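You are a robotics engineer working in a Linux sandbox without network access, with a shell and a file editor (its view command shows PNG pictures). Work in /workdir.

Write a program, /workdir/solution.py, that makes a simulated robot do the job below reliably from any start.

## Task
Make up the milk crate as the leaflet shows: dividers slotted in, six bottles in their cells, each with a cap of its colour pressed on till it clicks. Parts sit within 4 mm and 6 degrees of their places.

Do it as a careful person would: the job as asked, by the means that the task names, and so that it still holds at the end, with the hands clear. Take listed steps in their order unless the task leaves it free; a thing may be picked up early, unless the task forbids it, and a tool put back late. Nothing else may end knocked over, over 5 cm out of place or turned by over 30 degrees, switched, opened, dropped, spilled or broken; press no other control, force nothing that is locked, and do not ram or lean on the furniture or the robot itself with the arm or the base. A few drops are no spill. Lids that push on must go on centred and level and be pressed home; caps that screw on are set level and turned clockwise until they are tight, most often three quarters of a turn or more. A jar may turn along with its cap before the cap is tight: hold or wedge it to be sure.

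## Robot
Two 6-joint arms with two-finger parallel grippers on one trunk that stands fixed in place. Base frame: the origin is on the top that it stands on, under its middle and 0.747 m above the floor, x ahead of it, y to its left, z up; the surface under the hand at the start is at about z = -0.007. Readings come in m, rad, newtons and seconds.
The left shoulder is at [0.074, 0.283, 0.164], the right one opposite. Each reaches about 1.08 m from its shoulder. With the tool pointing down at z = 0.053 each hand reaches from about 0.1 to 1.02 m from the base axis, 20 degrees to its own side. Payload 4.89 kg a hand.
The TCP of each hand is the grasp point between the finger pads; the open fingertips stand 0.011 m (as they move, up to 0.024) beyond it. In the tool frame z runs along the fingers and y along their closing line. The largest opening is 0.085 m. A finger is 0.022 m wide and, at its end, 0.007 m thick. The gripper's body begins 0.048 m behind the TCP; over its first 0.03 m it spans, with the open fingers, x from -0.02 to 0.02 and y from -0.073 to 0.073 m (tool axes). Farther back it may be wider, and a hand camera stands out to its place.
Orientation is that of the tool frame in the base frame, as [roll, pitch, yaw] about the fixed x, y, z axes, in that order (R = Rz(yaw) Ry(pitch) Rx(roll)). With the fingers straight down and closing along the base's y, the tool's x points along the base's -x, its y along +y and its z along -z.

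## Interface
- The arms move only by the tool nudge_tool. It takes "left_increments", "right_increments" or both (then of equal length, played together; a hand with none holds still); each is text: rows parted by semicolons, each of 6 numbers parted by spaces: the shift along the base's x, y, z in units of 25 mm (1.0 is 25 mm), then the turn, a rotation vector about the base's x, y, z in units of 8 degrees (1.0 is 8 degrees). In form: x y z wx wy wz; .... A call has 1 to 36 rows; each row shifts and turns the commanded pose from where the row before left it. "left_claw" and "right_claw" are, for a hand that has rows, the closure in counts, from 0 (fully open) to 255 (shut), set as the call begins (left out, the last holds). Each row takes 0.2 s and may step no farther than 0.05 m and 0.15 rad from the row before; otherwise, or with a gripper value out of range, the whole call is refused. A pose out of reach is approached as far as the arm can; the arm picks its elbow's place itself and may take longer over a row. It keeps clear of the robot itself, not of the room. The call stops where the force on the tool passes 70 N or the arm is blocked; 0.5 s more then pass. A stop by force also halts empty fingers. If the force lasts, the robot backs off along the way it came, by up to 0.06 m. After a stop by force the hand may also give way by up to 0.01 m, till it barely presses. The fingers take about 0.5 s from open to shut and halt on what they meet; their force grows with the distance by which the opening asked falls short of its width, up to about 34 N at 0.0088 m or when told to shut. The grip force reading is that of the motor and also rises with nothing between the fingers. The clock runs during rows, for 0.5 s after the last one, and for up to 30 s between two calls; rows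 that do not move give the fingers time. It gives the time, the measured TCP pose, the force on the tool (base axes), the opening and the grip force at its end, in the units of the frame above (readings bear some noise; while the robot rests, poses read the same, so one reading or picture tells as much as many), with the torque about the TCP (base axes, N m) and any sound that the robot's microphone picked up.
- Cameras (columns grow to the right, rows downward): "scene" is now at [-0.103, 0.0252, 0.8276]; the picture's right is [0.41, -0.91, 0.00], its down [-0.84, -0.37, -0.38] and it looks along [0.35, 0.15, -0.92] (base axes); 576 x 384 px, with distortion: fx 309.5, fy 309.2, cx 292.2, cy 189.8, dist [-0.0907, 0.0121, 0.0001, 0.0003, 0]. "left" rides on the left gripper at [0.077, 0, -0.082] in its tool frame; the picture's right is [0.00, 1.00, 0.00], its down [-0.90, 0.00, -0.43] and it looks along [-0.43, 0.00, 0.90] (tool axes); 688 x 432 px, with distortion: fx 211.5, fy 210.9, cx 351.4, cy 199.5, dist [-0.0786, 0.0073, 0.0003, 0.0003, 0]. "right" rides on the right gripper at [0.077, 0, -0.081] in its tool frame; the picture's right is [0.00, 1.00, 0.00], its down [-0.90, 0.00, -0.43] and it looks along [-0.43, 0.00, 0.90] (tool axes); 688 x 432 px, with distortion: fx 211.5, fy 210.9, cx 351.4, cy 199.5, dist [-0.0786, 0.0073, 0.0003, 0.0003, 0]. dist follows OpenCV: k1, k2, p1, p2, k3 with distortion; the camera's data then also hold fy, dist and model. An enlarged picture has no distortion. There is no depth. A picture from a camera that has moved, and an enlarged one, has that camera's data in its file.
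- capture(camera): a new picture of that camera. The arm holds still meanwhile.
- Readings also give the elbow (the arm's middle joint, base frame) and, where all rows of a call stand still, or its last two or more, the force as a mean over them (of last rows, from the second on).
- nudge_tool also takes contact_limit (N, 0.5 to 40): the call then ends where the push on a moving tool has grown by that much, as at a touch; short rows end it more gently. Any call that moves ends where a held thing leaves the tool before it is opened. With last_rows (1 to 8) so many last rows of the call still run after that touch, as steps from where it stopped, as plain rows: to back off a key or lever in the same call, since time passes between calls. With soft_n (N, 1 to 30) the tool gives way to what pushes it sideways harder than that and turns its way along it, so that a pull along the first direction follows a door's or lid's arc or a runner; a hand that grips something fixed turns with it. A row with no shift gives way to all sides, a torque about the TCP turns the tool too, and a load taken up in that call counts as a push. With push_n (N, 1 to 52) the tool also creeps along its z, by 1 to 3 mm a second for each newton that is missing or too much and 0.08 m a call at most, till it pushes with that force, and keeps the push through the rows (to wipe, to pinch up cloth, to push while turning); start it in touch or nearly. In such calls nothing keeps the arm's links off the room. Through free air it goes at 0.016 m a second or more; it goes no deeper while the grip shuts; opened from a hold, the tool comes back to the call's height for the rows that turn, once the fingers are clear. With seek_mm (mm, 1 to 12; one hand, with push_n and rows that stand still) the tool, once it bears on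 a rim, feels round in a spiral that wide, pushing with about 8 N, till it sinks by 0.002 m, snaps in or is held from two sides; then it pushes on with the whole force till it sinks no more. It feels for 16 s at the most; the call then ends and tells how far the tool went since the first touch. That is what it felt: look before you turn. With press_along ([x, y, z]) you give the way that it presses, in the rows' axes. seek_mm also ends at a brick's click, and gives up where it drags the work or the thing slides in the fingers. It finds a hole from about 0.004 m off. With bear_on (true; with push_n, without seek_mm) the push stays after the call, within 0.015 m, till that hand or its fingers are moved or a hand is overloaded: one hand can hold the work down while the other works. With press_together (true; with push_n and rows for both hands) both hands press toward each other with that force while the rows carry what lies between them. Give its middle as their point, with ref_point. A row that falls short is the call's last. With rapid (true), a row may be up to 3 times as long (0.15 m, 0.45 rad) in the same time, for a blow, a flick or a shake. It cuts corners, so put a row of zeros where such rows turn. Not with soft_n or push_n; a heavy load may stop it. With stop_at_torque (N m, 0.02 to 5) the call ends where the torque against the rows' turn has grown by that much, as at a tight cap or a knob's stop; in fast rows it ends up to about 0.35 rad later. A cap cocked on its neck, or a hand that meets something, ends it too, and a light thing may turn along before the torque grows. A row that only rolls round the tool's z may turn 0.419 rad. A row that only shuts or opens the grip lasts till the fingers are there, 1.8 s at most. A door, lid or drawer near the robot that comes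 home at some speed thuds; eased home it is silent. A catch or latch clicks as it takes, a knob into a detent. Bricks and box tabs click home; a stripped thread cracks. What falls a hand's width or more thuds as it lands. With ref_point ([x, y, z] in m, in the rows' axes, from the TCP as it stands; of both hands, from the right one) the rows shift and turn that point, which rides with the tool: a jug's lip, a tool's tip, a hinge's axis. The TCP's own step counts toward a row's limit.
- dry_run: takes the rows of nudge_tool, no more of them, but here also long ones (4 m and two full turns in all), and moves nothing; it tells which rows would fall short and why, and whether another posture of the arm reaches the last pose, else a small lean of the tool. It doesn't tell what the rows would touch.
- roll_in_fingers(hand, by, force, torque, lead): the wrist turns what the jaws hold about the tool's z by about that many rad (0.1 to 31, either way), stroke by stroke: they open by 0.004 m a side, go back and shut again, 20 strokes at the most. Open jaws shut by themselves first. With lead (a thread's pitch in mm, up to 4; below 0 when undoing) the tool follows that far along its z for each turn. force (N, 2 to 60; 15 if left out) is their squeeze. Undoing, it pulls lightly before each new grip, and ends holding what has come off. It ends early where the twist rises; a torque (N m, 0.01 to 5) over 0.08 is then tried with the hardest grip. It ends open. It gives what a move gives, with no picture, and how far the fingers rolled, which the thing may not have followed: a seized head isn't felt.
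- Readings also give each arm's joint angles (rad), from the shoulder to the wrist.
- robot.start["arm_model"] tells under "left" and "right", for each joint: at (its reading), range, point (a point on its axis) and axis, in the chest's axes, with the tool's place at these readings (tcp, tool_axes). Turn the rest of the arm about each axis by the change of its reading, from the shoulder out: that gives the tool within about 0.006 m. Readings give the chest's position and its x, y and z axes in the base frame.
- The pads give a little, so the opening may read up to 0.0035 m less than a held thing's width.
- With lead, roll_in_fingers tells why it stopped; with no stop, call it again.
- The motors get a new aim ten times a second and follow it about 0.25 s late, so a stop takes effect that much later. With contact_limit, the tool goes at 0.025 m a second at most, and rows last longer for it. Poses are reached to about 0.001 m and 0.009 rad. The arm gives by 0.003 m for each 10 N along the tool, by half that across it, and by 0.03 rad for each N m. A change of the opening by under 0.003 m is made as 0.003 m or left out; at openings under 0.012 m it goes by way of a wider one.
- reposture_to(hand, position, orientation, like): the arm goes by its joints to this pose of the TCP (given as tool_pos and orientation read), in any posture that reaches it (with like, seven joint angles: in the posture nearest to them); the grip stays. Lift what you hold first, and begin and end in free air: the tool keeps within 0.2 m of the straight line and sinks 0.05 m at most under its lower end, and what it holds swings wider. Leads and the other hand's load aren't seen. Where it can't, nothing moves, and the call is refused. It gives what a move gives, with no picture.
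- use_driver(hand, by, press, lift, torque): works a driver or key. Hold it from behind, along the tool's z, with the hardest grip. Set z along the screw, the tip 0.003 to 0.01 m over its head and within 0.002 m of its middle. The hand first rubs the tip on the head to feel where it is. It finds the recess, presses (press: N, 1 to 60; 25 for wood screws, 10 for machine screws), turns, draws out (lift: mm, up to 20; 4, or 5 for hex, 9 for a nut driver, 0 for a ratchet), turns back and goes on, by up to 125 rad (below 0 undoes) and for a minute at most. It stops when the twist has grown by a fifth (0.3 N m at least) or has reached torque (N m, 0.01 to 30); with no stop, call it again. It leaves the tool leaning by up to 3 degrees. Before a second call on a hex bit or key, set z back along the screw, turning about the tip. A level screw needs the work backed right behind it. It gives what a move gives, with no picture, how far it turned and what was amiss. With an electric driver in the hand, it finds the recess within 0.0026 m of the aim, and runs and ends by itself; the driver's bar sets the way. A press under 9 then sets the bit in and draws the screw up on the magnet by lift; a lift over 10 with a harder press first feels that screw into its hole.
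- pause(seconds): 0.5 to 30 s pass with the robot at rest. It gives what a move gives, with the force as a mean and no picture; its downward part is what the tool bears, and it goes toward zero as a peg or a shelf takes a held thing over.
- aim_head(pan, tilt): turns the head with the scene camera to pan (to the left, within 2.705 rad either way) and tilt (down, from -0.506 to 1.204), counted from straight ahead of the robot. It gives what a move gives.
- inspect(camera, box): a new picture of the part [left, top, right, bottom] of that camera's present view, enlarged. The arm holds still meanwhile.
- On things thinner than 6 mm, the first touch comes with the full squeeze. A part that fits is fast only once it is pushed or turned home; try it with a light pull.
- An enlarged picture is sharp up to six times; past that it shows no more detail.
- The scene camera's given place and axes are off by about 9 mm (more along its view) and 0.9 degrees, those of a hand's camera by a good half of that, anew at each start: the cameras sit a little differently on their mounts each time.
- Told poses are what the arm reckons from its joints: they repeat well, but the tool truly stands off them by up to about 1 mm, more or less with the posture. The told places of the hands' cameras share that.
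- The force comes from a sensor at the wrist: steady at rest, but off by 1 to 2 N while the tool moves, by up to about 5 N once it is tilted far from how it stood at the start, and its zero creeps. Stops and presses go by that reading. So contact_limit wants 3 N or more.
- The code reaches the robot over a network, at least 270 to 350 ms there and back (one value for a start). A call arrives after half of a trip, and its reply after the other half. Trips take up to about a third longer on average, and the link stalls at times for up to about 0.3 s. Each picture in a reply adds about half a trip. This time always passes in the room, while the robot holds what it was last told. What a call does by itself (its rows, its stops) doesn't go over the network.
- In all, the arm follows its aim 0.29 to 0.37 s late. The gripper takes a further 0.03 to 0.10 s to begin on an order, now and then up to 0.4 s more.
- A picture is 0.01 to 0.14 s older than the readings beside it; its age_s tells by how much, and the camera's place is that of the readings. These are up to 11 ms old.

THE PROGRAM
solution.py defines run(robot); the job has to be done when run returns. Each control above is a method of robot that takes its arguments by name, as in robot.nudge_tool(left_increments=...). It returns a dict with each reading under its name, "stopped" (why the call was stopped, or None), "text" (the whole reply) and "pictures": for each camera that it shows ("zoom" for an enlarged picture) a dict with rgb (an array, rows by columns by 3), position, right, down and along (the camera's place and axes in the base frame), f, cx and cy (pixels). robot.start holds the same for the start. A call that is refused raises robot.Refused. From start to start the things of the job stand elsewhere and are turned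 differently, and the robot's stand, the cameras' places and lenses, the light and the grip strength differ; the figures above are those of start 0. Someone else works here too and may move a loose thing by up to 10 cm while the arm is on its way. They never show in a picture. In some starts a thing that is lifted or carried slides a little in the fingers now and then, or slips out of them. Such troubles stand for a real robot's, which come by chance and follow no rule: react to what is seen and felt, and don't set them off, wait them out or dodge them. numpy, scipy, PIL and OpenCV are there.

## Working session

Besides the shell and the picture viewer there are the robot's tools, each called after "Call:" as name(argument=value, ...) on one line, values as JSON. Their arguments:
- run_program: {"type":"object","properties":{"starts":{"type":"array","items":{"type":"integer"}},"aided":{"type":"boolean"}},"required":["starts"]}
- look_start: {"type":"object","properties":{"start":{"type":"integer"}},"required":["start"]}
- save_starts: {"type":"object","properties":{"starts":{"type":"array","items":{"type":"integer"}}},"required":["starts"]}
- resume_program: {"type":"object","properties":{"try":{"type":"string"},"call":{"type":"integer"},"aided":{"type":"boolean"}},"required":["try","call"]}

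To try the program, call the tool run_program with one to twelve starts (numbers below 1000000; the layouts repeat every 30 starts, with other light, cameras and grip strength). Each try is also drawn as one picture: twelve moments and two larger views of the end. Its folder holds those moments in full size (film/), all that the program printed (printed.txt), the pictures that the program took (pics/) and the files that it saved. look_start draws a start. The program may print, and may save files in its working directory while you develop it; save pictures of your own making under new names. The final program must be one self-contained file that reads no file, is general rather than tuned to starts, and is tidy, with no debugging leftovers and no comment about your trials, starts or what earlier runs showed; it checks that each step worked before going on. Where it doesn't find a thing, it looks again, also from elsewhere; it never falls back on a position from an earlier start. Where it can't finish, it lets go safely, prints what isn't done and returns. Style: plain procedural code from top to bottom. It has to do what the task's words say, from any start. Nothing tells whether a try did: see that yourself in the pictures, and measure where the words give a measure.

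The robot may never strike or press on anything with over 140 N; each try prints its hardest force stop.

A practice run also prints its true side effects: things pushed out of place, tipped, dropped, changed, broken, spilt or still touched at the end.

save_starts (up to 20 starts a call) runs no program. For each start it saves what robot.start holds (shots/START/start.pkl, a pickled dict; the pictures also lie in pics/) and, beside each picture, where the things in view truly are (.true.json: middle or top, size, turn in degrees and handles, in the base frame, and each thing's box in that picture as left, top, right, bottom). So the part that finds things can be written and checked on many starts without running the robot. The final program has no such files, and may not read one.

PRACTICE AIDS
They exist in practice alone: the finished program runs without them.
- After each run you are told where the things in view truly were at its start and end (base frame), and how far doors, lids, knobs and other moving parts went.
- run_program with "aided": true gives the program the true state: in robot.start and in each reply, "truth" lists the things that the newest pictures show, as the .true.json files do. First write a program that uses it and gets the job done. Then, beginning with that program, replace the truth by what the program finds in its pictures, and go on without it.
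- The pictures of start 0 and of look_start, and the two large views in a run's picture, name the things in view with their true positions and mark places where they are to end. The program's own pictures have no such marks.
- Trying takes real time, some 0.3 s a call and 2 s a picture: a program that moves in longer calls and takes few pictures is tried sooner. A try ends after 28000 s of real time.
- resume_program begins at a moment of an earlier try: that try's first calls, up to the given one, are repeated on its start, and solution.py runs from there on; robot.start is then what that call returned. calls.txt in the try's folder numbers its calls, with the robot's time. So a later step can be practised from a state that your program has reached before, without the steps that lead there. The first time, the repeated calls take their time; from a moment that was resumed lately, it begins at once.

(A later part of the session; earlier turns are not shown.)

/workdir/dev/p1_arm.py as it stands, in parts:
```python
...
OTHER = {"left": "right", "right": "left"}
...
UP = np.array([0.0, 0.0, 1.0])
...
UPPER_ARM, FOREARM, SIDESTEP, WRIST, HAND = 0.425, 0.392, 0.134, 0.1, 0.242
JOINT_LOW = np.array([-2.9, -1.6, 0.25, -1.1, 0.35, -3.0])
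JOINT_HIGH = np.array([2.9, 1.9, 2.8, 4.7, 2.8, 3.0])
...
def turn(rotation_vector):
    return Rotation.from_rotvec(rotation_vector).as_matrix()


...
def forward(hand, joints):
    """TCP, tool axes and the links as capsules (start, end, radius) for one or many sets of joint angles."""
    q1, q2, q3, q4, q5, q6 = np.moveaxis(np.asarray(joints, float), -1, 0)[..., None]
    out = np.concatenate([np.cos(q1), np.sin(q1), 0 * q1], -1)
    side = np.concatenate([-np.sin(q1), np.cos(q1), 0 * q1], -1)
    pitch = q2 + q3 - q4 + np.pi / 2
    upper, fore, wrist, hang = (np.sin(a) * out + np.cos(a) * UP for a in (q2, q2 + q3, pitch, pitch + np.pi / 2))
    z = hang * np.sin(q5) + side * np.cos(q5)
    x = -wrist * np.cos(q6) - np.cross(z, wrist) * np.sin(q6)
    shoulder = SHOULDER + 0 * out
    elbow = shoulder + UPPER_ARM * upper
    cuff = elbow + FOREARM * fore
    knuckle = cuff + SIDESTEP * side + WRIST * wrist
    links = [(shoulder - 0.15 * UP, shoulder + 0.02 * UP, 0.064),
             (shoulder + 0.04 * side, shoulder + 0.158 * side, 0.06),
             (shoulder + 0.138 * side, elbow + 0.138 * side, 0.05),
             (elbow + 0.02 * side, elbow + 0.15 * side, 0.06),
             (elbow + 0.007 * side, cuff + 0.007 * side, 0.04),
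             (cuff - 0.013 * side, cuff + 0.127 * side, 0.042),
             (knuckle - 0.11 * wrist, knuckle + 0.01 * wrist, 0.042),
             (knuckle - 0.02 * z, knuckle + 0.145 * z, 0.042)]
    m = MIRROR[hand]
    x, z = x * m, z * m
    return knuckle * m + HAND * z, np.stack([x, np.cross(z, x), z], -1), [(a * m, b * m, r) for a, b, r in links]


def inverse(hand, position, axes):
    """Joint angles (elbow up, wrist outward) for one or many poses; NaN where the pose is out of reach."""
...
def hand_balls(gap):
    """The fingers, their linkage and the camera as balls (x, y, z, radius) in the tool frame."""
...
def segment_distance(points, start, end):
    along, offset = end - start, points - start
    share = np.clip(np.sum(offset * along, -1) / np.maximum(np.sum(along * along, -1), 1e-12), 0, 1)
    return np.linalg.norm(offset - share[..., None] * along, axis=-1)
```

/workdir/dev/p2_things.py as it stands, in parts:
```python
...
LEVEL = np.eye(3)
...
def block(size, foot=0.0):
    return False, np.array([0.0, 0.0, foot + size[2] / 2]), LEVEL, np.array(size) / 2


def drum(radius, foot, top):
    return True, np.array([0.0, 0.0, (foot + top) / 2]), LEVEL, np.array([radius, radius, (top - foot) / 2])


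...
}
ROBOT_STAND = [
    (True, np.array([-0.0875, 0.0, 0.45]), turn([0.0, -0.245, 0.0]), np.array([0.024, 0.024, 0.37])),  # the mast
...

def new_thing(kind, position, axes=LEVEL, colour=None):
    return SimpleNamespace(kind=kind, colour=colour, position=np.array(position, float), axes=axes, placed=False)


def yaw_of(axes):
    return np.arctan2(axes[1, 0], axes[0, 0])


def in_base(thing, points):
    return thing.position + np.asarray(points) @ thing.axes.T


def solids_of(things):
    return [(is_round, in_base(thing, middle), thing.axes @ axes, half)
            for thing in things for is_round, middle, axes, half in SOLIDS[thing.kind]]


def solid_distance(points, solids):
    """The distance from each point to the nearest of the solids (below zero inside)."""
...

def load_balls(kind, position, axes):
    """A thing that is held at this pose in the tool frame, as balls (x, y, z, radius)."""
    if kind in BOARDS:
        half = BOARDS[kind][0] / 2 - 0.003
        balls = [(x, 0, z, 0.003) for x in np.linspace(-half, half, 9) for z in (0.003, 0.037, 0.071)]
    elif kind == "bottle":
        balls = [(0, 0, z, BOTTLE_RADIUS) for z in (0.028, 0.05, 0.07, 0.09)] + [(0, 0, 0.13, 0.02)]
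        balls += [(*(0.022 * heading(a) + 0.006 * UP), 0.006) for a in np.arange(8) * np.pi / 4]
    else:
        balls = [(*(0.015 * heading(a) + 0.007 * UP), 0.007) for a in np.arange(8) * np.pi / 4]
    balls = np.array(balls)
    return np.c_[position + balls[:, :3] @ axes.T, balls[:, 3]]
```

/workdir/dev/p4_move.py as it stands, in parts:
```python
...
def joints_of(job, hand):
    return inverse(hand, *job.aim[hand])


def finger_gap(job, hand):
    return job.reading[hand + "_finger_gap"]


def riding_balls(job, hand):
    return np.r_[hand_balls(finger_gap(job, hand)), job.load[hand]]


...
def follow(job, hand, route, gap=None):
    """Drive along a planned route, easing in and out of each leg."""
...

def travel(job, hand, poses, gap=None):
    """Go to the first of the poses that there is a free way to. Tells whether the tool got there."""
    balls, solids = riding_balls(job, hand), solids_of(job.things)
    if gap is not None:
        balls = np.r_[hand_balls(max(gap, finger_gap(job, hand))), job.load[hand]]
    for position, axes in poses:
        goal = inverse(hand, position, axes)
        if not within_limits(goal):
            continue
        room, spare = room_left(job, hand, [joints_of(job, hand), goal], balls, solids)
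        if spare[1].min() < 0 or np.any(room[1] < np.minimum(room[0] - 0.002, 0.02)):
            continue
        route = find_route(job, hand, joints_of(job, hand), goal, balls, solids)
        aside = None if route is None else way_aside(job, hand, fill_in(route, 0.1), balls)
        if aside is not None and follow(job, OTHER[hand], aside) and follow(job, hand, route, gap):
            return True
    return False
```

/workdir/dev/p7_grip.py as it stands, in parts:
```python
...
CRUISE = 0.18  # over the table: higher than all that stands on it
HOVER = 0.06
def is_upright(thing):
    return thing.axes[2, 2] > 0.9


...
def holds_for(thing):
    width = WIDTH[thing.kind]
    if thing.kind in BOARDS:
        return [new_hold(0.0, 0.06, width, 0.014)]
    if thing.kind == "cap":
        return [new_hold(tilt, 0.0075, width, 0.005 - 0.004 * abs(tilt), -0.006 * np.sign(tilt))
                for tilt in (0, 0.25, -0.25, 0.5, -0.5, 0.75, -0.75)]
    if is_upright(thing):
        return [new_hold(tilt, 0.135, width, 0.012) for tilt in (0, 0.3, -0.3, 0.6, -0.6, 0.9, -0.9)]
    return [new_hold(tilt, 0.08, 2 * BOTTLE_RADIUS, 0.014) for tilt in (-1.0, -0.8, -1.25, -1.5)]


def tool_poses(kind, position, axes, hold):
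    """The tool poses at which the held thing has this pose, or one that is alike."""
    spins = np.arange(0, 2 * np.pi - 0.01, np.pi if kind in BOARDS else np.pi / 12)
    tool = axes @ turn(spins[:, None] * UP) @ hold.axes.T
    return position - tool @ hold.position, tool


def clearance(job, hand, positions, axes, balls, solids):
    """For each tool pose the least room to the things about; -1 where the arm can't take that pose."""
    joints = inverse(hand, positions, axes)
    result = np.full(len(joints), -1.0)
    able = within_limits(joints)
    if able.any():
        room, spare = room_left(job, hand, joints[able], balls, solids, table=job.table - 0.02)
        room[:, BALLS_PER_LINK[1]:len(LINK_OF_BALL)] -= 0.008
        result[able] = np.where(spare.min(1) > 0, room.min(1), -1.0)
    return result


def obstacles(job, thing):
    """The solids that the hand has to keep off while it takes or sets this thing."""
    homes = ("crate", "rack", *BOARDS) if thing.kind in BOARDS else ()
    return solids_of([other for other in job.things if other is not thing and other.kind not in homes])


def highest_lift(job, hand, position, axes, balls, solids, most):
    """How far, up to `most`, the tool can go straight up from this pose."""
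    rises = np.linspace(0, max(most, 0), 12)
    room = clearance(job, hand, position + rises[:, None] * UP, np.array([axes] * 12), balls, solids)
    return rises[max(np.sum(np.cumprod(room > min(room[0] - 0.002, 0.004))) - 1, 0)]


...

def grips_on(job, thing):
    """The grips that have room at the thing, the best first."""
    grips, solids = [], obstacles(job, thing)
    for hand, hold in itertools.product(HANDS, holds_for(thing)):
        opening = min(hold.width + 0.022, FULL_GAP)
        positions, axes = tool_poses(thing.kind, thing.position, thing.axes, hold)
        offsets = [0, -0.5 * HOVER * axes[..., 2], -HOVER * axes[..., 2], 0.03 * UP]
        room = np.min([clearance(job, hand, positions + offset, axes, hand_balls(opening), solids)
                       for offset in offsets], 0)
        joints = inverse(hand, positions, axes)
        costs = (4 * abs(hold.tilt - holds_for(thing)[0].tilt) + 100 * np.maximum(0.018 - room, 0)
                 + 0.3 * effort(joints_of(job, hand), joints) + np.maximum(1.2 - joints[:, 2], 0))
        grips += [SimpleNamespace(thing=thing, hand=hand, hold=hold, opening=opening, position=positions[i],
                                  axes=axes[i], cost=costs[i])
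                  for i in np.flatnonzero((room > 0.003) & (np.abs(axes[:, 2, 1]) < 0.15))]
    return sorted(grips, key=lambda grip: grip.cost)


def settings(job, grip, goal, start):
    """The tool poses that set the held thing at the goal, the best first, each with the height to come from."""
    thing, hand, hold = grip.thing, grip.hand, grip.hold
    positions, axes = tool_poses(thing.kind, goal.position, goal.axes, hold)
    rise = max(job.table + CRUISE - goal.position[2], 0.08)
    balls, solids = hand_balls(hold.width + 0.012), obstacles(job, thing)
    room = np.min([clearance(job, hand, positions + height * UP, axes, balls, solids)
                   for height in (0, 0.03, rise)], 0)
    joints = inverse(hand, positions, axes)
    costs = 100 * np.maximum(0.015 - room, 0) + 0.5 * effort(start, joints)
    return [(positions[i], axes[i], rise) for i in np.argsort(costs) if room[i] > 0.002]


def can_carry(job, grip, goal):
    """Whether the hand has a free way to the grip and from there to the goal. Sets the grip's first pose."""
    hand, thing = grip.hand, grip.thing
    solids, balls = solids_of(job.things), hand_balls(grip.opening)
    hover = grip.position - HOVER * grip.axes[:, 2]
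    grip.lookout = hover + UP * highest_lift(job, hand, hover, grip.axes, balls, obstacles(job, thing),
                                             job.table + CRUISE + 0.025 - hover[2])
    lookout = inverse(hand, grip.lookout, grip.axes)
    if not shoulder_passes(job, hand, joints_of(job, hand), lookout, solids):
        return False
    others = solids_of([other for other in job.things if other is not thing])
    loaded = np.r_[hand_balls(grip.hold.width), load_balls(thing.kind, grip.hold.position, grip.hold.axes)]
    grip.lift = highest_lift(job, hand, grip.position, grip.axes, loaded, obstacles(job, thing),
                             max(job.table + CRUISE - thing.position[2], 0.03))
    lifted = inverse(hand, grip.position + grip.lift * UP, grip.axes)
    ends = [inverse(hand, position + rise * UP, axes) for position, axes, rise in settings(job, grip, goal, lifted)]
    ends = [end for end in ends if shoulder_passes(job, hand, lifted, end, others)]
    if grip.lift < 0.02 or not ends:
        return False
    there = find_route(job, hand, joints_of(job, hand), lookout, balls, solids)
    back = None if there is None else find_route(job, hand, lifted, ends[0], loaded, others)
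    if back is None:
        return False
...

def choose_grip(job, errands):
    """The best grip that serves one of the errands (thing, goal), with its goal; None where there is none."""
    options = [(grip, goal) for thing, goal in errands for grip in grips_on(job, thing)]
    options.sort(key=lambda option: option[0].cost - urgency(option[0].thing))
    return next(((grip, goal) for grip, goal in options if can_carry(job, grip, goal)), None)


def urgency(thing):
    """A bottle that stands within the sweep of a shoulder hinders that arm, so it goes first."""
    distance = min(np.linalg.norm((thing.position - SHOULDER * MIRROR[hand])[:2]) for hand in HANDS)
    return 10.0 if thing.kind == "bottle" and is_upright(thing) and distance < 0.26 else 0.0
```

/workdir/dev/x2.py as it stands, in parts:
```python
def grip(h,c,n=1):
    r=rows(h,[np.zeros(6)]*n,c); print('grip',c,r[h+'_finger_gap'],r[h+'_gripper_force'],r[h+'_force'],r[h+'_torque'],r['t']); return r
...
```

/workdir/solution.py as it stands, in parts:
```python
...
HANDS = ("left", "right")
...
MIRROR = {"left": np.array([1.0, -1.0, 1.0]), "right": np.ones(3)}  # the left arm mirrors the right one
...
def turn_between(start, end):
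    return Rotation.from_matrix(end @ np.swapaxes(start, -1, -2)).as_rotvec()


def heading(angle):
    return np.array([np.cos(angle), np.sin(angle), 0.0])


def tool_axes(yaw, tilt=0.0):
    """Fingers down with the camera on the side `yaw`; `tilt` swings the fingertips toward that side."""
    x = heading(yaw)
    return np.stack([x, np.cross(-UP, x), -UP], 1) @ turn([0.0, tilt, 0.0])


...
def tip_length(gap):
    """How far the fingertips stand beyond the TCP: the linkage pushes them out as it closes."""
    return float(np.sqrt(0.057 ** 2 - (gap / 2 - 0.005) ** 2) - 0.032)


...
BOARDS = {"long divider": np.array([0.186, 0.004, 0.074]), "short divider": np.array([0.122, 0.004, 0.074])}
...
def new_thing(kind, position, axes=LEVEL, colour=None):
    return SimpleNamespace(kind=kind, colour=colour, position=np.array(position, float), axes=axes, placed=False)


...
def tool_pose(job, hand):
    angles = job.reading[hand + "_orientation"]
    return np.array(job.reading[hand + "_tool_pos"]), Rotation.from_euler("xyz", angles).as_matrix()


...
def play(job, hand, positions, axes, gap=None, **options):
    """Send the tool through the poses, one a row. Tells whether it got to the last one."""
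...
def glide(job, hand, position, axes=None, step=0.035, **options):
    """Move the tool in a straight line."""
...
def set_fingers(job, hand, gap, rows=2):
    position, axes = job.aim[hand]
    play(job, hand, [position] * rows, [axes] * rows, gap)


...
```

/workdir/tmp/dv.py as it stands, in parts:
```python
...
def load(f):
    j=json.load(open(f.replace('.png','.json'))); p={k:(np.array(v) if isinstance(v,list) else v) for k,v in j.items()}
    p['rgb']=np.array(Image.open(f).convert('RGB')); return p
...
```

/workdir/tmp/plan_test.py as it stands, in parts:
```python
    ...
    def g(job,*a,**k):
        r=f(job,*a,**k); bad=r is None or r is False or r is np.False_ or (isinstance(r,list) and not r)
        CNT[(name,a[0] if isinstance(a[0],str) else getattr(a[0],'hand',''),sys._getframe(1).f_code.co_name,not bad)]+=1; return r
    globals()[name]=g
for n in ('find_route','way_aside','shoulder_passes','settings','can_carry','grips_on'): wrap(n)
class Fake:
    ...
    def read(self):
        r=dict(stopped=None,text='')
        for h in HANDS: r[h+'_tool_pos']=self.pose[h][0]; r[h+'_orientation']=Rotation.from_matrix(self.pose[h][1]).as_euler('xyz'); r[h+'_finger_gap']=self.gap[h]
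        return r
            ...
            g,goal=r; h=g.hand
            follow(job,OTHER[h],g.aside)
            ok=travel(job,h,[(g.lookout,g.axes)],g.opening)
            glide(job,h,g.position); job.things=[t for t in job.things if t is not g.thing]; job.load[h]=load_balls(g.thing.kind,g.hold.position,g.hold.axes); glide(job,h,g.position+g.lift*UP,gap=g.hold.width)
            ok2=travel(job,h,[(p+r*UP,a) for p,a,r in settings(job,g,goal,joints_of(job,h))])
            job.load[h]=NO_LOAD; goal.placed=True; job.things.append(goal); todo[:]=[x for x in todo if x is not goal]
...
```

```bash
cd /workdir && rm tmp/hook.py && cat > dev/p3_plan.py <<'E'
# ---------------------------------------------------------------- planning free ways

BALLS_PER_LINK = (0, 4, 11, 3, 11, 4, 4, 6)
LINK_OF_BALL = np.repeat(np.arange(8), BALLS_PER_LINK)
TRAVEL_MARGIN, SHOULDER_MARGIN, ROBOT_MARGIN = 0.025, 0.012, 0.032
NO_LOAD = np.zeros((0, 4))


def arm_balls(hand, joints, tool_balls):
    """Middles (poses, balls, 3) and radii of the balls that cover the arm and what rides on its tool."""
    position, axes, links = forward(hand, np.atleast_2d(joints))
    middles = [a + (b - a) * t for (a, b, _), n in zip(links, BALLS_PER_LINK) for t in np.linspace(0, 1, n)]
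    riding = position[:, None] + tool_balls[:, :3] @ np.swapaxes(axes, 1, 2)
    radii = np.r_[np.repeat([r for _, _, r in links], BALLS_PER_LINK), tool_balls[:, 3]]
    return np.concatenate([np.stack(middles, 1), riding], 1), radii, links


def room_left(hand, joints, tool_balls, solids, floor):
    """For each pose and ball: the room to the solids and the floor, and the room to spare to the robot itself."""
    middles, radii, links = arm_balls(hand, joints, tool_balls)
    link = np.r_[LINK_OF_BALL, np.full(len(tool_balls), 8)]
    room = np.minimum(solid_distance(middles, solids + BASE_PLATES), middles[..., 2] - floor)
    foot, top, radius = forward(OTHER[hand], np.zeros(6))[2][0]
    spare = np.minimum(segment_distance(middles, foot, top) - radius - ROBOT_MARGIN,
                       solid_distance(middles, MAST) - 0.02)
    for own, first in ((0, 4), (1, 4), (2, 6), (4, 8)):
        start, end, radius = links[own]
        distance = segment_distance(middles[:, link >= first], start[:, None], end[:, None]) - radius - ROBOT_MARGIN
        spare[:, link >= first] = np.minimum(spare[:, link >= first], distance - (0.012 if own == 2 else 0))
    return room - radii, spare - radii


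def within_limits(joints):
    """Whether the joints are inside their ranges, with the wrist well out from the shoulder's axis."""
    q2, q3, q4 = joints[..., 1], joints[..., 2], joints[..., 3]
    reach = UPPER_ARM * np.sin(q2) + FOREARM * np.sin(q2 + q3) + WRIST * np.cos(q2 + q3 - q4)
    return np.all((joints > JOINT_LOW) & (joints < JOINT_HIGH), -1) & (reach > 0.07)


def arms_apart(hand, middles, radii, other_joints):
    """The room to spare between the balls of one arm, in each of its poses, and the other arm."""
    position, axes, links = forward(OTHER[hand], other_joints)
    links = links[1:] + [(position + axes @ [0.02, 0, -0.08], position - 0.045 * axes[:, 2], 0.1)]
    return np.min([(segment_distance(middles, a, b) - r - radii).min(-1) for a, b, r in links], 0) - ROBOT_MARGIN


def fill_in(corners, step):
    """Joint angles along straight legs between the corners, at most `step` apart."""
    legs = [np.linspace(a, b, int(np.abs(b - a).max() / step) + 2)[1:] for a, b in zip(corners, corners[1:])]
    return np.concatenate([[corners[0]]] + legs)


def swing_range(hand, swing, solids):
    """How far the first joint can turn either way from `swing`: the shoulder sweeps lower than a bottle's top."""
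    swings = swing + np.outer([-1, 1], np.arange(0, 6, 0.02))
    inner, outer, radius = forward(hand, swings[..., None] * np.eye(6)[0])[2][1]
    room = np.min([solid_distance(inner + share * (outer - inner), solids) for share in (0.33, 0.67, 1)], 0) - radius
    steps = np.cumprod(room >= min(SHOULDER_MARGIN, room[0, 0] - 0.001), axis=1).sum(1) - 1
    return swings[0, steps[0]] - 0.01, swings[1, steps[1]] + 0.01


def find_route(job, hand, start, goal, tool_balls, solids, other_joints=None):
    """Corners of a free way in joint angles, or None. No ball needs more room than it has at the two ends."""
    def slack(joints):
        room, spare = room_left(hand, joints, tool_balls, solids, job.table)
        columns = [room[:, BALLS_PER_LINK[1]:] - TRAVEL_MARGIN, spare]
        if other_joints is not None:
            columns.append(arms_apart(hand, *arm_balls(hand, joints, tool_balls)[:2], other_joints)[:, None])
        return np.concatenate(columns, 1)

    def free(joints):
        level = forward(hand, joints)[1][:, 2] @ axes[0, 2] > least_level
        return level & np.all(slack(joints) >= allowed, 1)

    least, most = swing_range(hand, start[0], solids)
    if not least <= goal[0] <= most:
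        return None
    ends = np.array([start, goal])
    positions, axes, _ = forward(hand, ends)
    allowed = np.minimum(slack(ends).min(0) - 0.002, 0)
    keeps_level = len(tool_balls) > len(hand_balls(0)) and axes[0, 2] @ axes[1, 2] > 0.98
    least_level = 0.95 if keeps_level else -1.0
    if free(fill_in(ends, 0.03)).all():
        return ends

    chance = np.random.default_rng(0)
    stops = [(p + rise * UP, a) for p, a in zip(positions, axes) for rise in (0.03, 0.07, 0.12, 0.2)]
    stops += [(p - back * a[:, 2], a) for p, a in zip(positions, axes) for back in (0.05, 0.1)]
    for share in chance.uniform(-0.1, 1.1, 150):
        position, between, _ = forward(hand, start + np.clip(share, 0, 1) * (goal - start))
        spin = yaw_of(between) - yaw_of(axes[0]) + chance.normal(0, 0.4)
        stops.append((position + chance.normal([0, 0, 0.1], [0.09, 0.09, 0.07]),
                      turn(spin * UP) @ axes[0] if keeps_level else between))
    stops = inverse(hand, *map(np.array, zip(*stops)))
    stops = stops[within_limits(stops)]
    corners = np.concatenate([ends, stops[free(stops)][:40] if len(stops) else stops])
    cost = effort(corners[:, None], corners) + 0.15
    checked = set()
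    for _ in range(150):
        before = dijkstra(cost, indices=1, return_predecessors=True)[1]
        if before[0] < 0:
            return None
        way = [0]
        while way[-1] != 1:
            way.append(before[way[-1]])
        for leg in zip(way, way[1:]):
            if leg not in checked and not free(fill_in(corners[list(leg)], 0.03)).all():
                cost[leg] = cost[leg[::-1]] = np.inf
                break
            checked.add(leg)
        else:
            return corners[way]
    return None


def effort(start, goal):
    return np.linalg.norm((goal - start) * [1, 1, 1, 0.5, 0.5, 0.35], axis=-1)


def way_aside(job, hand, swept, tool_balls):
    """A route that takes the other arm clear of these poses of `hand`, or as nearly clear as it can get."""
    other, solids = OTHER[hand], solids_of(job.things)
    now = joints_of(job, other)
    middles, radii, _ = arm_balls(hand, swept, tool_balls[::3])
    apart_now = arms_apart(hand, middles, radii, now).min()
    if apart_now > 0.02:
        return now[None]
    least, most = np.clip(swing_range(other, now[0], solids), -2.0, 1.6)
    rests = [np.array([swing, lean, bend, lean + bend, np.pi / 2, np.clip(now[5], -1.5, 1.5)])
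             for swing in np.linspace(least, most, 12)
             for lean, bend in ((-0.45, 1.75), (-0.8, 1.5), (-0.45, 0.9), (0.2, 1.2))]
    apart = np.array([arms_apart(hand, middles, radii, rest).min() for rest in rests])
    merit = np.minimum(apart, 0.05) - 0.005 * effort(np.array(rests), [-0.3, -0.45, 1.75, 1.3, np.pi / 2, 0])
    for index in np.argsort(-merit)[:12]:
        if apart[index] > apart_now + 0.002:
            route = find_route(job, other, now, rests[index], riding_balls(job, other), solids, joints_of(job, hand))
            if route is not None:
                return route
    return now[None]


def plan_way(job, hand, start, poses, tool_balls, solids):
    """Routes for the other arm, out of the way, and for this one, to the first of the poses; or None."""
    route = find_route(job, hand, start, poses[0], tool_balls, solids)
    if route is None:
        return None
    swept = np.concatenate([fill_in(route, 0.1), poses])
    aside = way_aside(job, hand, swept, tool_balls)
    apart = arms_apart(hand, *arm_balls(hand, swept, tool_balls)[:2], aside[-1])
    if apart[-len(poses):].min() < 0:
        return None
    if apart.min() < 0.005:
        route = find_route(job, hand, start, poses[0], tool_balls, solids, aside[-1])
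    return None if route is None else (aside, route)


E
python3 - <<'E'
s=open('/workdir/dev/p2_things.py').read()
a=s.index('ROBOT_STAND = ['); b=s.index('def new_thing')
s=s[:a]+'''MAST = [
    drum(0.046, 0.0, 0.075),
    block([0.18, 0.046, 0.025], 0.075),
    (True, np.array([-0.0875, 0.0, 0.45]), turn([0.0, -0.245, 0.0]), np.array([0.02, 0.02, 0.37])),
    (False, np.array([-0.13, 0.0, 0.84]), LEVEL, np.array([0.08, 0.1, 0.07])),
]
BASE_PLATES = [(False, np.array([0.06, y, 0.0]), LEVEL, np.array([0.09, 0.09, 0.004])) for y in (-0.42, 0.42)]


'''+s[b:]
open('/workdir/dev/p2_things.py','w').write(s)
s=open('/workdir/dev/p1_arm.py').read()
s=s.replace("shoulder + 0.02 * UP, 0.064)","shoulder + 0.02 * UP, 0.06)")
open('/workdir/dev/p1_arm.py','w').write(s)
s=open('/workdir/dev/p4_move.py').read()
a=s.index('def travel(')
s=s[:a]+'''def travel(job, hand, position, axes, gap=None, then=()):
    """Go by a free way to the pose, with room made for going on to the positions `then`. Tells whether it got there."""
    balls = np.r_[hand_balls(max(gap or 0, finger_gap(job, hand))), job.load[hand]]
    now, solids = joints_of(job, hand), solids_of(job.things)
    poses = inverse(hand, np.array([position, *then]), axes)
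    if not within_limits(poses).all():
        return False
    room, spare = room_left(hand, [now, poses[0]], balls, solids, job.table)
    if spare[1].min() < -0.003 or np.any(room[1] < np.minimum(room[0] - 0.002, 0.002)):
        return False
    plan = plan_way(job, hand, now, poses, balls, solids)
    return plan is not None and follow(job, OTHER[hand], plan[0]) and follow(job, hand, plan[1], gap)


'''
open('/workdir/dev/p4_move.py','w').write(s)
s=open('/workdir/dev/p7_grip.py').read()
s=s.replace("room_left(job, hand, joints[able], balls, solids, table=job.table - 0.02)","room_left(hand, joints[able], balls, solids, job.table - 0.02)")
s=s.replace("(0, 0.3, -0.3, 0.6, -0.6, 0.9, -0.9)","(0, 0.3, -0.3, 0.6, -0.6, 0.9, -0.9, 1.2)")
a=s.index('def settings('); b=s.index('def choose_grip')
s=s[:a]+'''def settings(job, grip, goal, start):
    """The tool poses that set the held thing at the goal, the best first, each with the place to come down from."""
    thing, hand, hold = grip.thing, grip.hand, grip.hold
    positions, axes = tool_poses(thing.kind, goal.position, goal.axes, hold)
    rise = max(job.table + CRUISE - goal.position[2], 0.08)
    balls, solids = hand_balls(hold.width + 0.012), obstacles(job, thing)
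    room = np.min([clearance(job, hand, positions + height * UP, axes, balls, solids)
                   for height in (0, 0.03, rise)], 0)
    joints = inverse(hand, positions, axes)
    least, most = swing_range(hand, start[0], solids)
    costs = 100 * np.maximum(0.015 - room, 0) + 0.5 * effort(start, joints)
    return [(positions[i], axes[i], positions[i] + rise * UP)
            for i in np.argsort(costs) if room[i] > 0.002 and least < joints[i, 0] < most]


def can_carry(job, grip, goal):
    """Whether the hand has a free way to the grip and on to the goal. Notes where it comes from and lifts to."""
    hand, thing = grip.hand, grip.thing
    balls, near = hand_balls(grip.opening), obstacles(job, thing)
    loaded = np.r_[hand_balls(grip.hold.width), load_balls(thing.kind, grip.hold)]
    hover = grip.position - HOVER * grip.axes[:, 2]
    grip.lookout = highest(job, hand, hover, grip.axes, balls, near, job.table + CRUISE + 0.025 - hover[2])
    grip.lifted = highest(job, hand, grip.position, grip.axes, loaded, near,
                          max(job.table + CRUISE - thing.position[2], 0.03))
    poses = inverse(hand, np.array([grip.lookout, grip.position, grip.lifted]), grip.axes)
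    ends = settings(job, grip, goal, poses[2])
    if not ends or grip.lifted[2] < grip.position[2] + 0.015:
        return False
    position, axes, over = ends[0]
    others = solids_of([other for other in job.things if other is not thing])
    return (plan_way(job, hand, joints_of(job, hand), poses, balls, solids_of(job.things)) is not None and
            plan_way(job, hand, poses[2], inverse(hand, np.array([over, position]), axes), loaded, others) is not None)


'''+s[b:]
a=s.index('def highest_lift'); b=s.index('def grips_on')
s=s[:a]+'''def highest(job, hand, position, axes, balls, solids, most):
    """The highest place, up to `most` above this one, that the tool can go straight up to."""
    line = position + np.linspace(0, max(most, 0), 12)[:, None] * UP
    room = clearance(job, hand, line, axes, balls, solids)
    return line[max(np.sum(np.cumprod(room > min(room[0] - 0.002, 0.004))) - 1, 0)]


'''+s[b:]
s=s.replace('''        costs = (4 * abs''','''        least, most = swing_range(hand, joints_of(job, hand)[0], solids_of(job.things))
        able = (room > 0.003) & (np.abs(axes[:, 2, 1]) < 0.15) & (joints[:, 0] > least) & (joints[:, 0] < most)
        costs = (4 * abs''').replace('''                                  axes=axes[i], cost=costs[i])
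                  for i in np.flatnonzero((room > 0.003) & (np.abs(axes[:, 2, 1]) < 0.15))]''','''                                  axes=axes[i], cost=costs[i]) for i in np.flatnonzero(able)]''')
open('/workdir/dev/p7_grip.py','w').write(s)
s=open('/workdir/dev/p2_things.py').read()
s=s.replace('''def load_balls(kind, position, axes):''','''def load_balls(kind, hold):''').replace("np.c_[position + balls[:, :3] @ axes.T, balls[:, 3]]","np.c_[in_base(hold, balls[:, :3]), balls[:, 3]]")
open('/workdir/dev/p2_things.py','w').write(s)
s=open('/workdir/tmp/plan_test.py').read()
s=s.replace("'shoulder_passes',","").replace("            follow(job,OTHER[h],g.aside)\n","").replace("travel(job,h,[(g.lookout,g.axes)],g.opening)","travel(job,h,g.lookout,g.axes,g.opening,[g.position,g.lifted])").replace("g.hold.position,g.hold.axes","g.hold").replace("g.position+g.lift*UP","g.lifted").replace("travel(job,h,[(p+r*UP,a) for p,a,r in settings(job,g,goal,joints_of(job,h))])","any(travel(job,h,o,a,then=[p]) for p,a,o in settings(job,g,goal,joints_of(job,h)))")
open('/workdir/tmp/plan_test.py','w').write(s)
E
(timeout 570 python3 tmp/plan_test.py 0 1 2 3 4 5 6 7 8 9 10 11 12 13 14 15 16 17 > tmp/o1.txt 2>&1 & timeout 570 python3 tmp/plan_test.py 19 20 21 22 23 24 25 26 27 29 31 34 36 42 45 58 > tmp/o2.txt 2>&1; wait); cat tmp/o1.txt tmp/o2.txt
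```

```text
0 R | R R | R L+0.90 L | L L L | L L L L L R | cpu 13 robot 155
1 R | R R | R R L | L FAIL[('bottle', [0.141, 0.263], np.False_), ('bottle', [0.255, 0.244], np.False_)](0s) | L L L L L R | cpu 11 robot 128
2 R | R R | R R R | R R R-0.30 | R R R R L L | cpu 13 robot 151
3 R | R R | L L L | L L L | L L L L L L | cpu 13 robot 143
4 R | R R | R R FAIL[('bottle', [0.048, 0.546], np.True_), ('bottle', [-0.198, 0.259], np.False_)](0s) | R+0.30 L+0.90 L | L L L L L R-0.25 | cpu 13 robot 158
5 R | R R | R L L | L L L | L L L L L R | cpu 14 robot 157
6 R | R R | R R R | R L FAIL[('bottle', [0.324, 0.299], np.False_)](0s) | L L L L L L-0.25 | cpu 12 robot 136
7 R | R R | R R R | R R R | R R R R R+0.25 R-0.50 | cpu 12 robot 150
8 R | R R | R R R | R R R | R R R R L L | cpu 13 robot 150
9 R | R R | R R R | R R L | L(22s) L L L R L | cpu 32 robot 169
10 R | R R | R R L | L L L | L L L L L L-0.25 | cpu 14 robot 170
11 R | R R | R R R | R R L | L L L L L L | cpu 13 robot 144
12 R | R R | R R R | R L FAIL[('bottle', [0.285, 0.462], np.False_)](0s) | L L R R R R-0.50 | cpu 13 robot 151
13 R | R R | R(5s) R R | R R L | L L L L R L-0.25 | cpu 16 robot 177
14 R | R R | R R L | L L L | L L L L R R | cpu 13 robot 166
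15 R | R R | R L L | R-0.30 R FAIL[('bottle', [-0.064, 0.047], np.False_)](0s) | R R R R L L-0.50 | cpu 13 robot 157
16 R | R R | L L L | L L L | L L L R L L-0.25 | cpu 13 robot 170
17 R | R R | R R L+0.30 | L L L | L L L L L L-0.25 | cpu 13 robot 152
19 R | R R | R R R | R L L | L L R R-0.25 L L+0.50 | cpu 14 robot 163
20 R | R R | R R R | R L L | L L L R R R | cpu 13 robot 153
21 R | R R | R R(3s) R(4s) | L+0.60 L L | L L L L R R+0.25 | cpu 20 robot 169
22 R | R R | L+0.30 L L | L L L | L L L L L L | cpu 13 robot 149
23 R | R R | R L L | L L L | L L L L L-0.25 L-0.25 | cpu 13 robot 150
24 R | R R | R L R | R R L | L L L L-0.25 L-0.25 L-0.25 | cpu 13 robot 172
25 R | R R | L L L | L R R | R R R L L L | cpu 13 robot 159
26 R | R L | R L L | L L L | L L L L R R-0.50 | cpu 14 robot 170
27 R | R R | R R R | R R R | R R R L L L | cpu 13 robot 154
29 R | R R | R L L | L L L | L L R L L-0.25 R-0.50 | cpu 13 robot 165
31 R | R R | R R L | L FAIL[('bottle', [0.263, 0.145], np.False_), ('bottle', [0.269, 0.228], np.False_)](0s) | L L L L R FAIL[('cap', [0.163, 0.158], np.True_)](1s) | cpu 12 robot 118
34 R | R R | R R FAIL[('bottle', [0.05, 0.544], np.True_), ('bottle', [-0.212, 0.301], np.False_)](0s) | R+0.30 L+0.90 L | L L L L L L-0.50 | cpu 13 robot 153
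36 R | R R | R R R | R L FAIL[('bottle', [0.356, 0.282], np.False_)](0s) | L L L L L L-0.25 | cpu 13 robot 136
42 R | R R | R R R | R L L | L L R R R R-0.50 | cpu 14 robot 156
45 R | R R | R L L | R-0.30 R FAIL[('bottle', [0.014, 0.191], np.False_)](0s) | R R R R L L-0.50 | cpu 13 robot 157
58 R | R R | L L L | R-0.30 R R | R R L L L+0.25 L-0.50 | cpu 13 robot 166
```

```bash
cd /workdir && python3 - <<'E'
s=open('/workdir/dev/p7_grip.py').read()
s=s.replace('''return 10.0 if thing.kind == "bottle" and is_upright(thing) and distance < 0.26 else 0.0''','''return 100 * max(0.25 - distance, 0) if thing.kind == "bottle" and is_upright(thing) else 0.0''')
open('/workdir/dev/p7_grip.py','w').write(s)
E
cat > dev/x6.py <<'E'
import pickle,time
LOG=[]
def truth_things(truth):
    T=[]
    for t in truth:
        k=[k for k in ('cap','bottle','crate','long divider','short divider') if k in t['name']]
        if not k: continue
        n=t['name']; col='green' if 'semi' in n or 'green' in n else 'blue' if 'whole' in n or 'blue' in n else 'red' if k[0] in('cap','bottle') else None
        R=turn(np.radians(t['yaw'])*UP); p=np.array(t['centre'])-t['size'][2]/2*UP
        if t['tilt']>45:
            R=R@turn([np.pi/2,0,0]); p=np.array(t['centre'])-R[:,2]*t['size'][2]/2
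        o=new_thing(k[0],p,R,col); o.tilt=t['tilt']; o.centre=np.array(t['centre']); T.append(o)
    return T
def proj(pic,P):
    d=np.array(P)-pic['position']; x=d@pic['right']/(d@pic['along']); y=d@pic['down']/(d@pic['along'])
    k=pic.get('dist',np.zeros(5)); r2=x*x+y*y; g=1+k[0]*r2+k[1]*r2*r2
    return np.stack([pic['f']*x*g+pic['cx'],pic.get('fy',pic['f'])*y*g+pic['cy']],-1)
def shot(job,h,tag,pts=None,**extra):
    r=job.robot.capture(camera=h); ps=[r['pictures'][h]]
    if pts is not None:
        u=proj(ps[0],pts); b=np.r_[np.maximum(u.min(0)-12,0),np.minimum(u.max(0)+12,[688,432])]
        ps.append(job.robot.inspect(camera=h,box=[int(v) for v in b])['pictures']['zoom'])
    for p in ps: LOG.append(dict(p,rgb=cv2.imencode('.png',p['rgb'])[1],camera=h,tag=tag,truth=r['truth'],t=job.reading['t'],tool={g:tool_pose(job,g) for g in HANDS},joints={g:joints_of(job,g) for g in HANDS},gap={g:finger_gap(job,g) for g in HANDS},**extra))
    return truth_things(r['truth'])
def ball(c,r): return c+np.array(list(itertools.product((-r,r),(-r,r),(0,))))
def sync(job,T,skip=None):
    for t in job.things:
        c=[o for o in T if o.kind==t.kind and o.colour==t.colour and not any(x is not t and x.kind==t.kind and np.linalg.norm(x.position-o.position)<0.015 for x in job.things)]
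        if c:
            o=min(c,key=lambda o:np.linalg.norm(o.position-t.position)); d=np.linalg.norm(o.position-t.position)
            if d<0.13:
                if d>0.004 or abs(np.sin(yaw_of(o.axes)-yaw_of(t.axes)))>0.05 and t.kind not in('cap','bottle'): say(job,'MOVED',t.kind,t.colour,t.position.round(3),o.position.round(3),o.tilt,np.degrees(yaw_of(o.axes)-yaw_of(t.axes)).round())
                t.position,t.axes=o.position,o.axes
def say(job,*a): print('%6.1f'%job.reading['t'],*a)
def nearest_pose(job,hand,kind,position,axes,hold):
    if kind in BOARDS:
        P,A=tool_poses(kind,position,axes,hold); i=np.argmax(A[:,:,0]@job.aim[hand][1][:,0]); return P[i],A[i]
    y=job.aim[hand][1][:,1]; A=tool_axes(np.arctan2(y[1],y[0])+np.pi/2,hold.tilt)
    return position-A@hold.position,A
def feel(job,hand,position,force=5,step=0.005):
    ok=glide(job,hand,position,step=step,contact_limit=force)
    if not ok: say(job,'stop',job.reading['stopped'],(tool_pose(job,hand)[0]-position).round(4),np.round(job.reading[hand+'_force'],1))
    return np.linalg.norm(tool_pose(job,hand)[0]-position)
def inhand(job,hand,T,thing,hold,tag):
    p,R=tool_pose(job,hand); c=[o for o in T if o.kind==thing.kind and o.colour==thing.colour]
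    if not c: say(job,tag,'not seen'); return np.zeros(3)
    h={'bottle':.073,'cap':.007}.get(thing.kind,.037); e=hold.position+hold.axes[:,2]*h
    o=min(c,key=lambda o:np.linalg.norm(o.centre-p-R@e)); d=R.T@(o.centre-p)-e
    say(job,tag,'SLIP' if np.linalg.norm(d)>0.003 or o.tilt>1 else '',(d*1000).round(1),'tilt',o.tilt,'gap',finger_gap(job,hand),'F',np.round(job.reading[hand+'_force'],1),np.round(job.reading[hand+'_torque'],3))
    return d
def transfer(job,g,place):
    h,t=g.hand,g.thing; crate=job.crate; top={'bottle':.146,'cap':.014}.get(t.kind,.074); rad={'bottle':.04,'cap':.04}.get(t.kind,.1)
    say(job,'---',t.kind,t.colour,h,g.hold.tilt,t.position.round(3))
    if not travel(job,h,g.lookout,g.axes,g.opening,[g.position,g.lifted]): say(job,'travel failed',job.reading['text'][:200]); return False
    was=t.position; sync(job,shot(job,h,'lookout',kind=t.kind,at=t.position))
    if np.linalg.norm(was-t.position)>0.012: return False
    p,A=nearest_pose(job,h,t.kind,t.position,t.axes,g.hold); glide(job,h,p-HOVER*A[:,2],A)
    sync(job,shot(job,h,'hover',ball(t.position+top*UP,rad),kind=t.kind,at=t.position))
    if np.linalg.norm(was-t.position)>0.012: glide(job,h,g.lookout); return False
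    if feel(job,h,p)>0.004: sync(job,shot(job,h,'blocked')); glide(job,h,p-HOVER*A[:,2]); return False
    set_fingers(job,h,0,3)
    if abs(finger_gap(job,h)-g.hold.width)>0.003:
        say(job,'bad grip',finger_gap(job,h)); set_fingers(job,h,g.opening); glide(job,h,p-HOVER*A[:,2]); sync(job,shot(job,h,'missed')); return False
    job.things=[o for o in job.things if o is not t]; job.load[h]=load_balls(t.kind,g.hold)
    def lost(where):
        if abs(finger_gap(job,h)-g.hold.width)<0.003 and not job.reading['stopped']: return False
        say(job,'LOST',where,job.reading['stopped'],job.reading.get('heard'),finger_gap(job,h),tool_pose(job,h)[0],'grip at',p.round(3))
        job.reading=job.robot.pause(seconds=1.5); job.load[h]=NO_LOAD
        T=shot(job,h,'lost'); q=job.aim[h][0].copy(); q[2]=max(q[2],0.3); glide(job,h,q,gap=0.085); T=shot(job,h,'lost')+T
        c=[o for o in T if o.kind==t.kind and o.colour==t.colour and not any(x.kind==t.kind and np.linalg.norm(x.position-o.position)<0.015 for x in job.things)]
        for o in c[:1]: say(job,'now',o.centre,o.tilt); job.things.append(o)
        sync(job,T); return True
    glide(job,h,p+0.025*UP,step=0.01) and glide(job,h,p+g.lifted-g.position)
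    if lost('lift'): return False
    inhand(job,h,shot(job,h,'lifted',kind=t.kind,hold=vars(g.hold)),t,g.hold,'lifted')
    goal=new_thing(t.kind,in_base(crate,place.position),crate.axes@place.axes,t.colour)
    for pos,A,over in settings(job,g,goal,joints_of(job,h)):
        if travel(job,h,over,A,then=[pos]): break
        if lost('carry'): return False
    else: say(job,'no way'); raise StopIteration
    cpts=in_base(crate,[[a*0.102,b*0.07,z] for a in(-1,1) for b in(-1,1) for z in (0.066,)])
    for attempt in range(5):
        T=shot(job,h,'over',np.r_[cpts if t.kind!='cap' else ball(goal.position,.03),ball(tool_pose(job,h)[0],0.025)] if attempt==0 else None,kind=t.kind,hold=vars(g.hold)); sync(job,T); d=inhand(job,h,T,t,g.hold,'over')
        goal=new_thing(t.kind,in_base(crate,place.position),crate.axes@place.axes,t.colour)
        if t.kind=='cap': goal.position=min((o.position for o in job.things if o.kind=='bottle'),key=lambda q:np.linalg.norm(q-goal.position))+0.136*UP
        pos,A=nearest_pose(job,h,t.kind,goal.position,goal.axes,g.hold)
        pos=pos-A@(d*[1,0,1])+[0,0,0] if np.linalg.norm(d)>0.002 else pos
        if attempt: pos=pos+0.0015*heading(attempt*np.pi/2+yaw_of(crate.axes))
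        clear=0.02 if t.kind=='cap' else 0.085
        glide(job,h,np.r_[pos[:2],job.aim[h][0][2]],A) and glide(job,h,pos+clear*UP,step=0.02)
        if lost('down'): return False
        inhand(job,h,shot(job,h,'near',ball(tool_pose(job,h)[0],rad) if attempt==0 else None,kind=t.kind,hold=vars(g.hold)),t,g.hold,'near')
        say(job,'err',((tool_pose(job,h)[0]-job.aim[h][0])*1000).round(1),turn_between(job.aim[h][1],tool_pose(job,h)[1]).round(4))
        short=feel(job,h,pos-0.004*UP,5,0.004 if t.kind!='cap' else 0.002)
        job.reading['stopped']=None
        if lost('insert'): return False
        if short<0.009: break
        shot(job,h,'stuck',kind=t.kind,hold=vars(g.hold)); glide(job,h,pos+0.11*UP,step=0.02)
    else: say(job,'cannot insert'); raise StopIteration
    if t.kind=='cap':
        job.heard=''; glide(job,h,job.aim[h][0]-0.007*UP,step=0.002); say(job,'press in grip',job.heard,np.round(job.reading[h+'_force'],1),(tool_pose(job,h)[0]-pos).round(4))
        glide(job,h,job.aim[h][0]+0.005*UP)
    set_fingers(job,h,g.hold.width+0.012); job.load[h]=NO_LOAD
    goal.placed=True; job.things.append(goal)
    glide(job,h,pos+0.06*UP,step=0.015)
    if t.kind=='cap' and 'snap' not in job.heard:
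        y=A[:,1]; A=tool_axes(np.arctan2(y[1],y[0])+np.pi/2); q=goal.position+(0.014+tip_length(0.016))*UP
        glide(job,h,q+0.04*UP,A,gap=0.016); glide(job,h,q+0.012*UP); feel(job,h,q-0.004*UP,5,0.003)
        for f in (35,50):
            play(job,h,[job.aim[h][0]]*6,[A]*6,push_n=f); say(job,'push',f,job.heard,np.round(job.reading[h+'_force'],1),(tool_pose(job,h)[0]-q).round(4),job.reading['text'][:150].replace('\n',' '))
            job.aim[h]=tool_pose(job,h)[0],A
            if 'snap' in job.heard: break
        glide(job,h,q+0.06*UP,step=0.015); say(job,'after push err',((tool_pose(job,h)[0]-job.aim[h][0])*1000).round(1))
    sync(job,shot(job,h,'placed',kind=t.kind)); say(job,'placed',(crate.axes.T@(goal.position-crate.position)-place.position).round(4))
    q=job.aim[h][0].copy(); q[2]=max(q[2],0.21); glide(job,h,q)
    return True
def run(robot):
    job=SimpleNamespace(robot=robot,reading=robot.start,heard='',table=-0.005,things=[],load={h:NO_LOAD for h in HANDS})
    job.aim={h:tool_pose(job,h) for h in HANDS}
    def note(T):
        for o in T:
            if not any(x.kind==o.kind and np.linalg.norm(x.position-o.position)<0.02 for x in job.things): job.things.append(o)
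    note(truth_things(robot.start['truth']))
    try:
        for h in HANDS:
            p=job.aim[h][0].copy(); p[2]=0.38; glide(job,h,p,step=0.045)
            q=joints_of(job,h); g=np.array([q[0],-0.2,1.63,1.43-0.25,np.pi/2,0.0])
            follow(job,h,np.array([q,g]))
        job.reading=robot.aim_head(pan=0.0,tilt=1.2)
        for c in ('scene',)+HANDS: note(shot(job,c,'A'))
        crate=job.crate=[t for t in job.things if t.kind=='crate'][0]; job.table=crate.position[2]
        for h in ('right',):
            m=MIRROR[h]; s=m[1]
            for tag,xy,yaw,tl in (('in',(0.14,-0.10),-np.pi/2,0.3),('mid',(0.46,-0.12),np.pi,0.4)):
                if travel(job,h,np.array([*xy,0.38])*m,tool_axes(yaw*s,tl)): note(shot(job,h,tag))
        def G(k,c,x,y,z,a=0): return new_thing(k,[x,y,z],turn(a*UP),c)
        cols=list(zip(('blue','green','red'),(-.064,0,.064)))
        steps=[[G('long divider',None,0,0,.008)],[G('short divider',None,x,0,.008,np.pi/2) for x in(-.032,.032)]]+[[G('bottle',c,x,y,.008) for c,x in cols] for y in(.032,-.032)]+[[G('cap',c,x,y,.144) for c,x in cols for y in(.032,-.032)]]
        for todo in steps:
            for _ in range(len(todo)+5):
                if not todo: break
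                E=[]
                for pl in todo:
                    goal=new_thing(pl.kind,in_base(crate,pl.position),crate.axes@pl.axes); goal.place=pl
                    if pl.kind=='cap' and not any(o.kind=='bottle' and np.linalg.norm((o.position-goal.position)[:2])<0.01 for o in job.things): continue
                    E+=[(t,goal) for t in job.things if not t.placed and t.kind==pl.kind and t.colour==pl.colour and is_upright(t)]
                r=choose_grip(job,E)
                if r is None: say(job,'no grip'); break
                if transfer(job,r[0],r[1].place): todo[:]=[x for x in todo if x is not r[1].place]
            if todo and todo[0].kind in BOARDS: break
    except StopIteration: pass
    except Exception:
        import traceback; print(traceback.format_exc())
    pickle.dump(LOG,open('log.pkl','wb'))
    print('\n'*3000)
E
cat dev/p[0-4]*.py dev/p7*.py dev/x6.py > solution.py; python3 -c "import solution"
```

```text
(no output)
```

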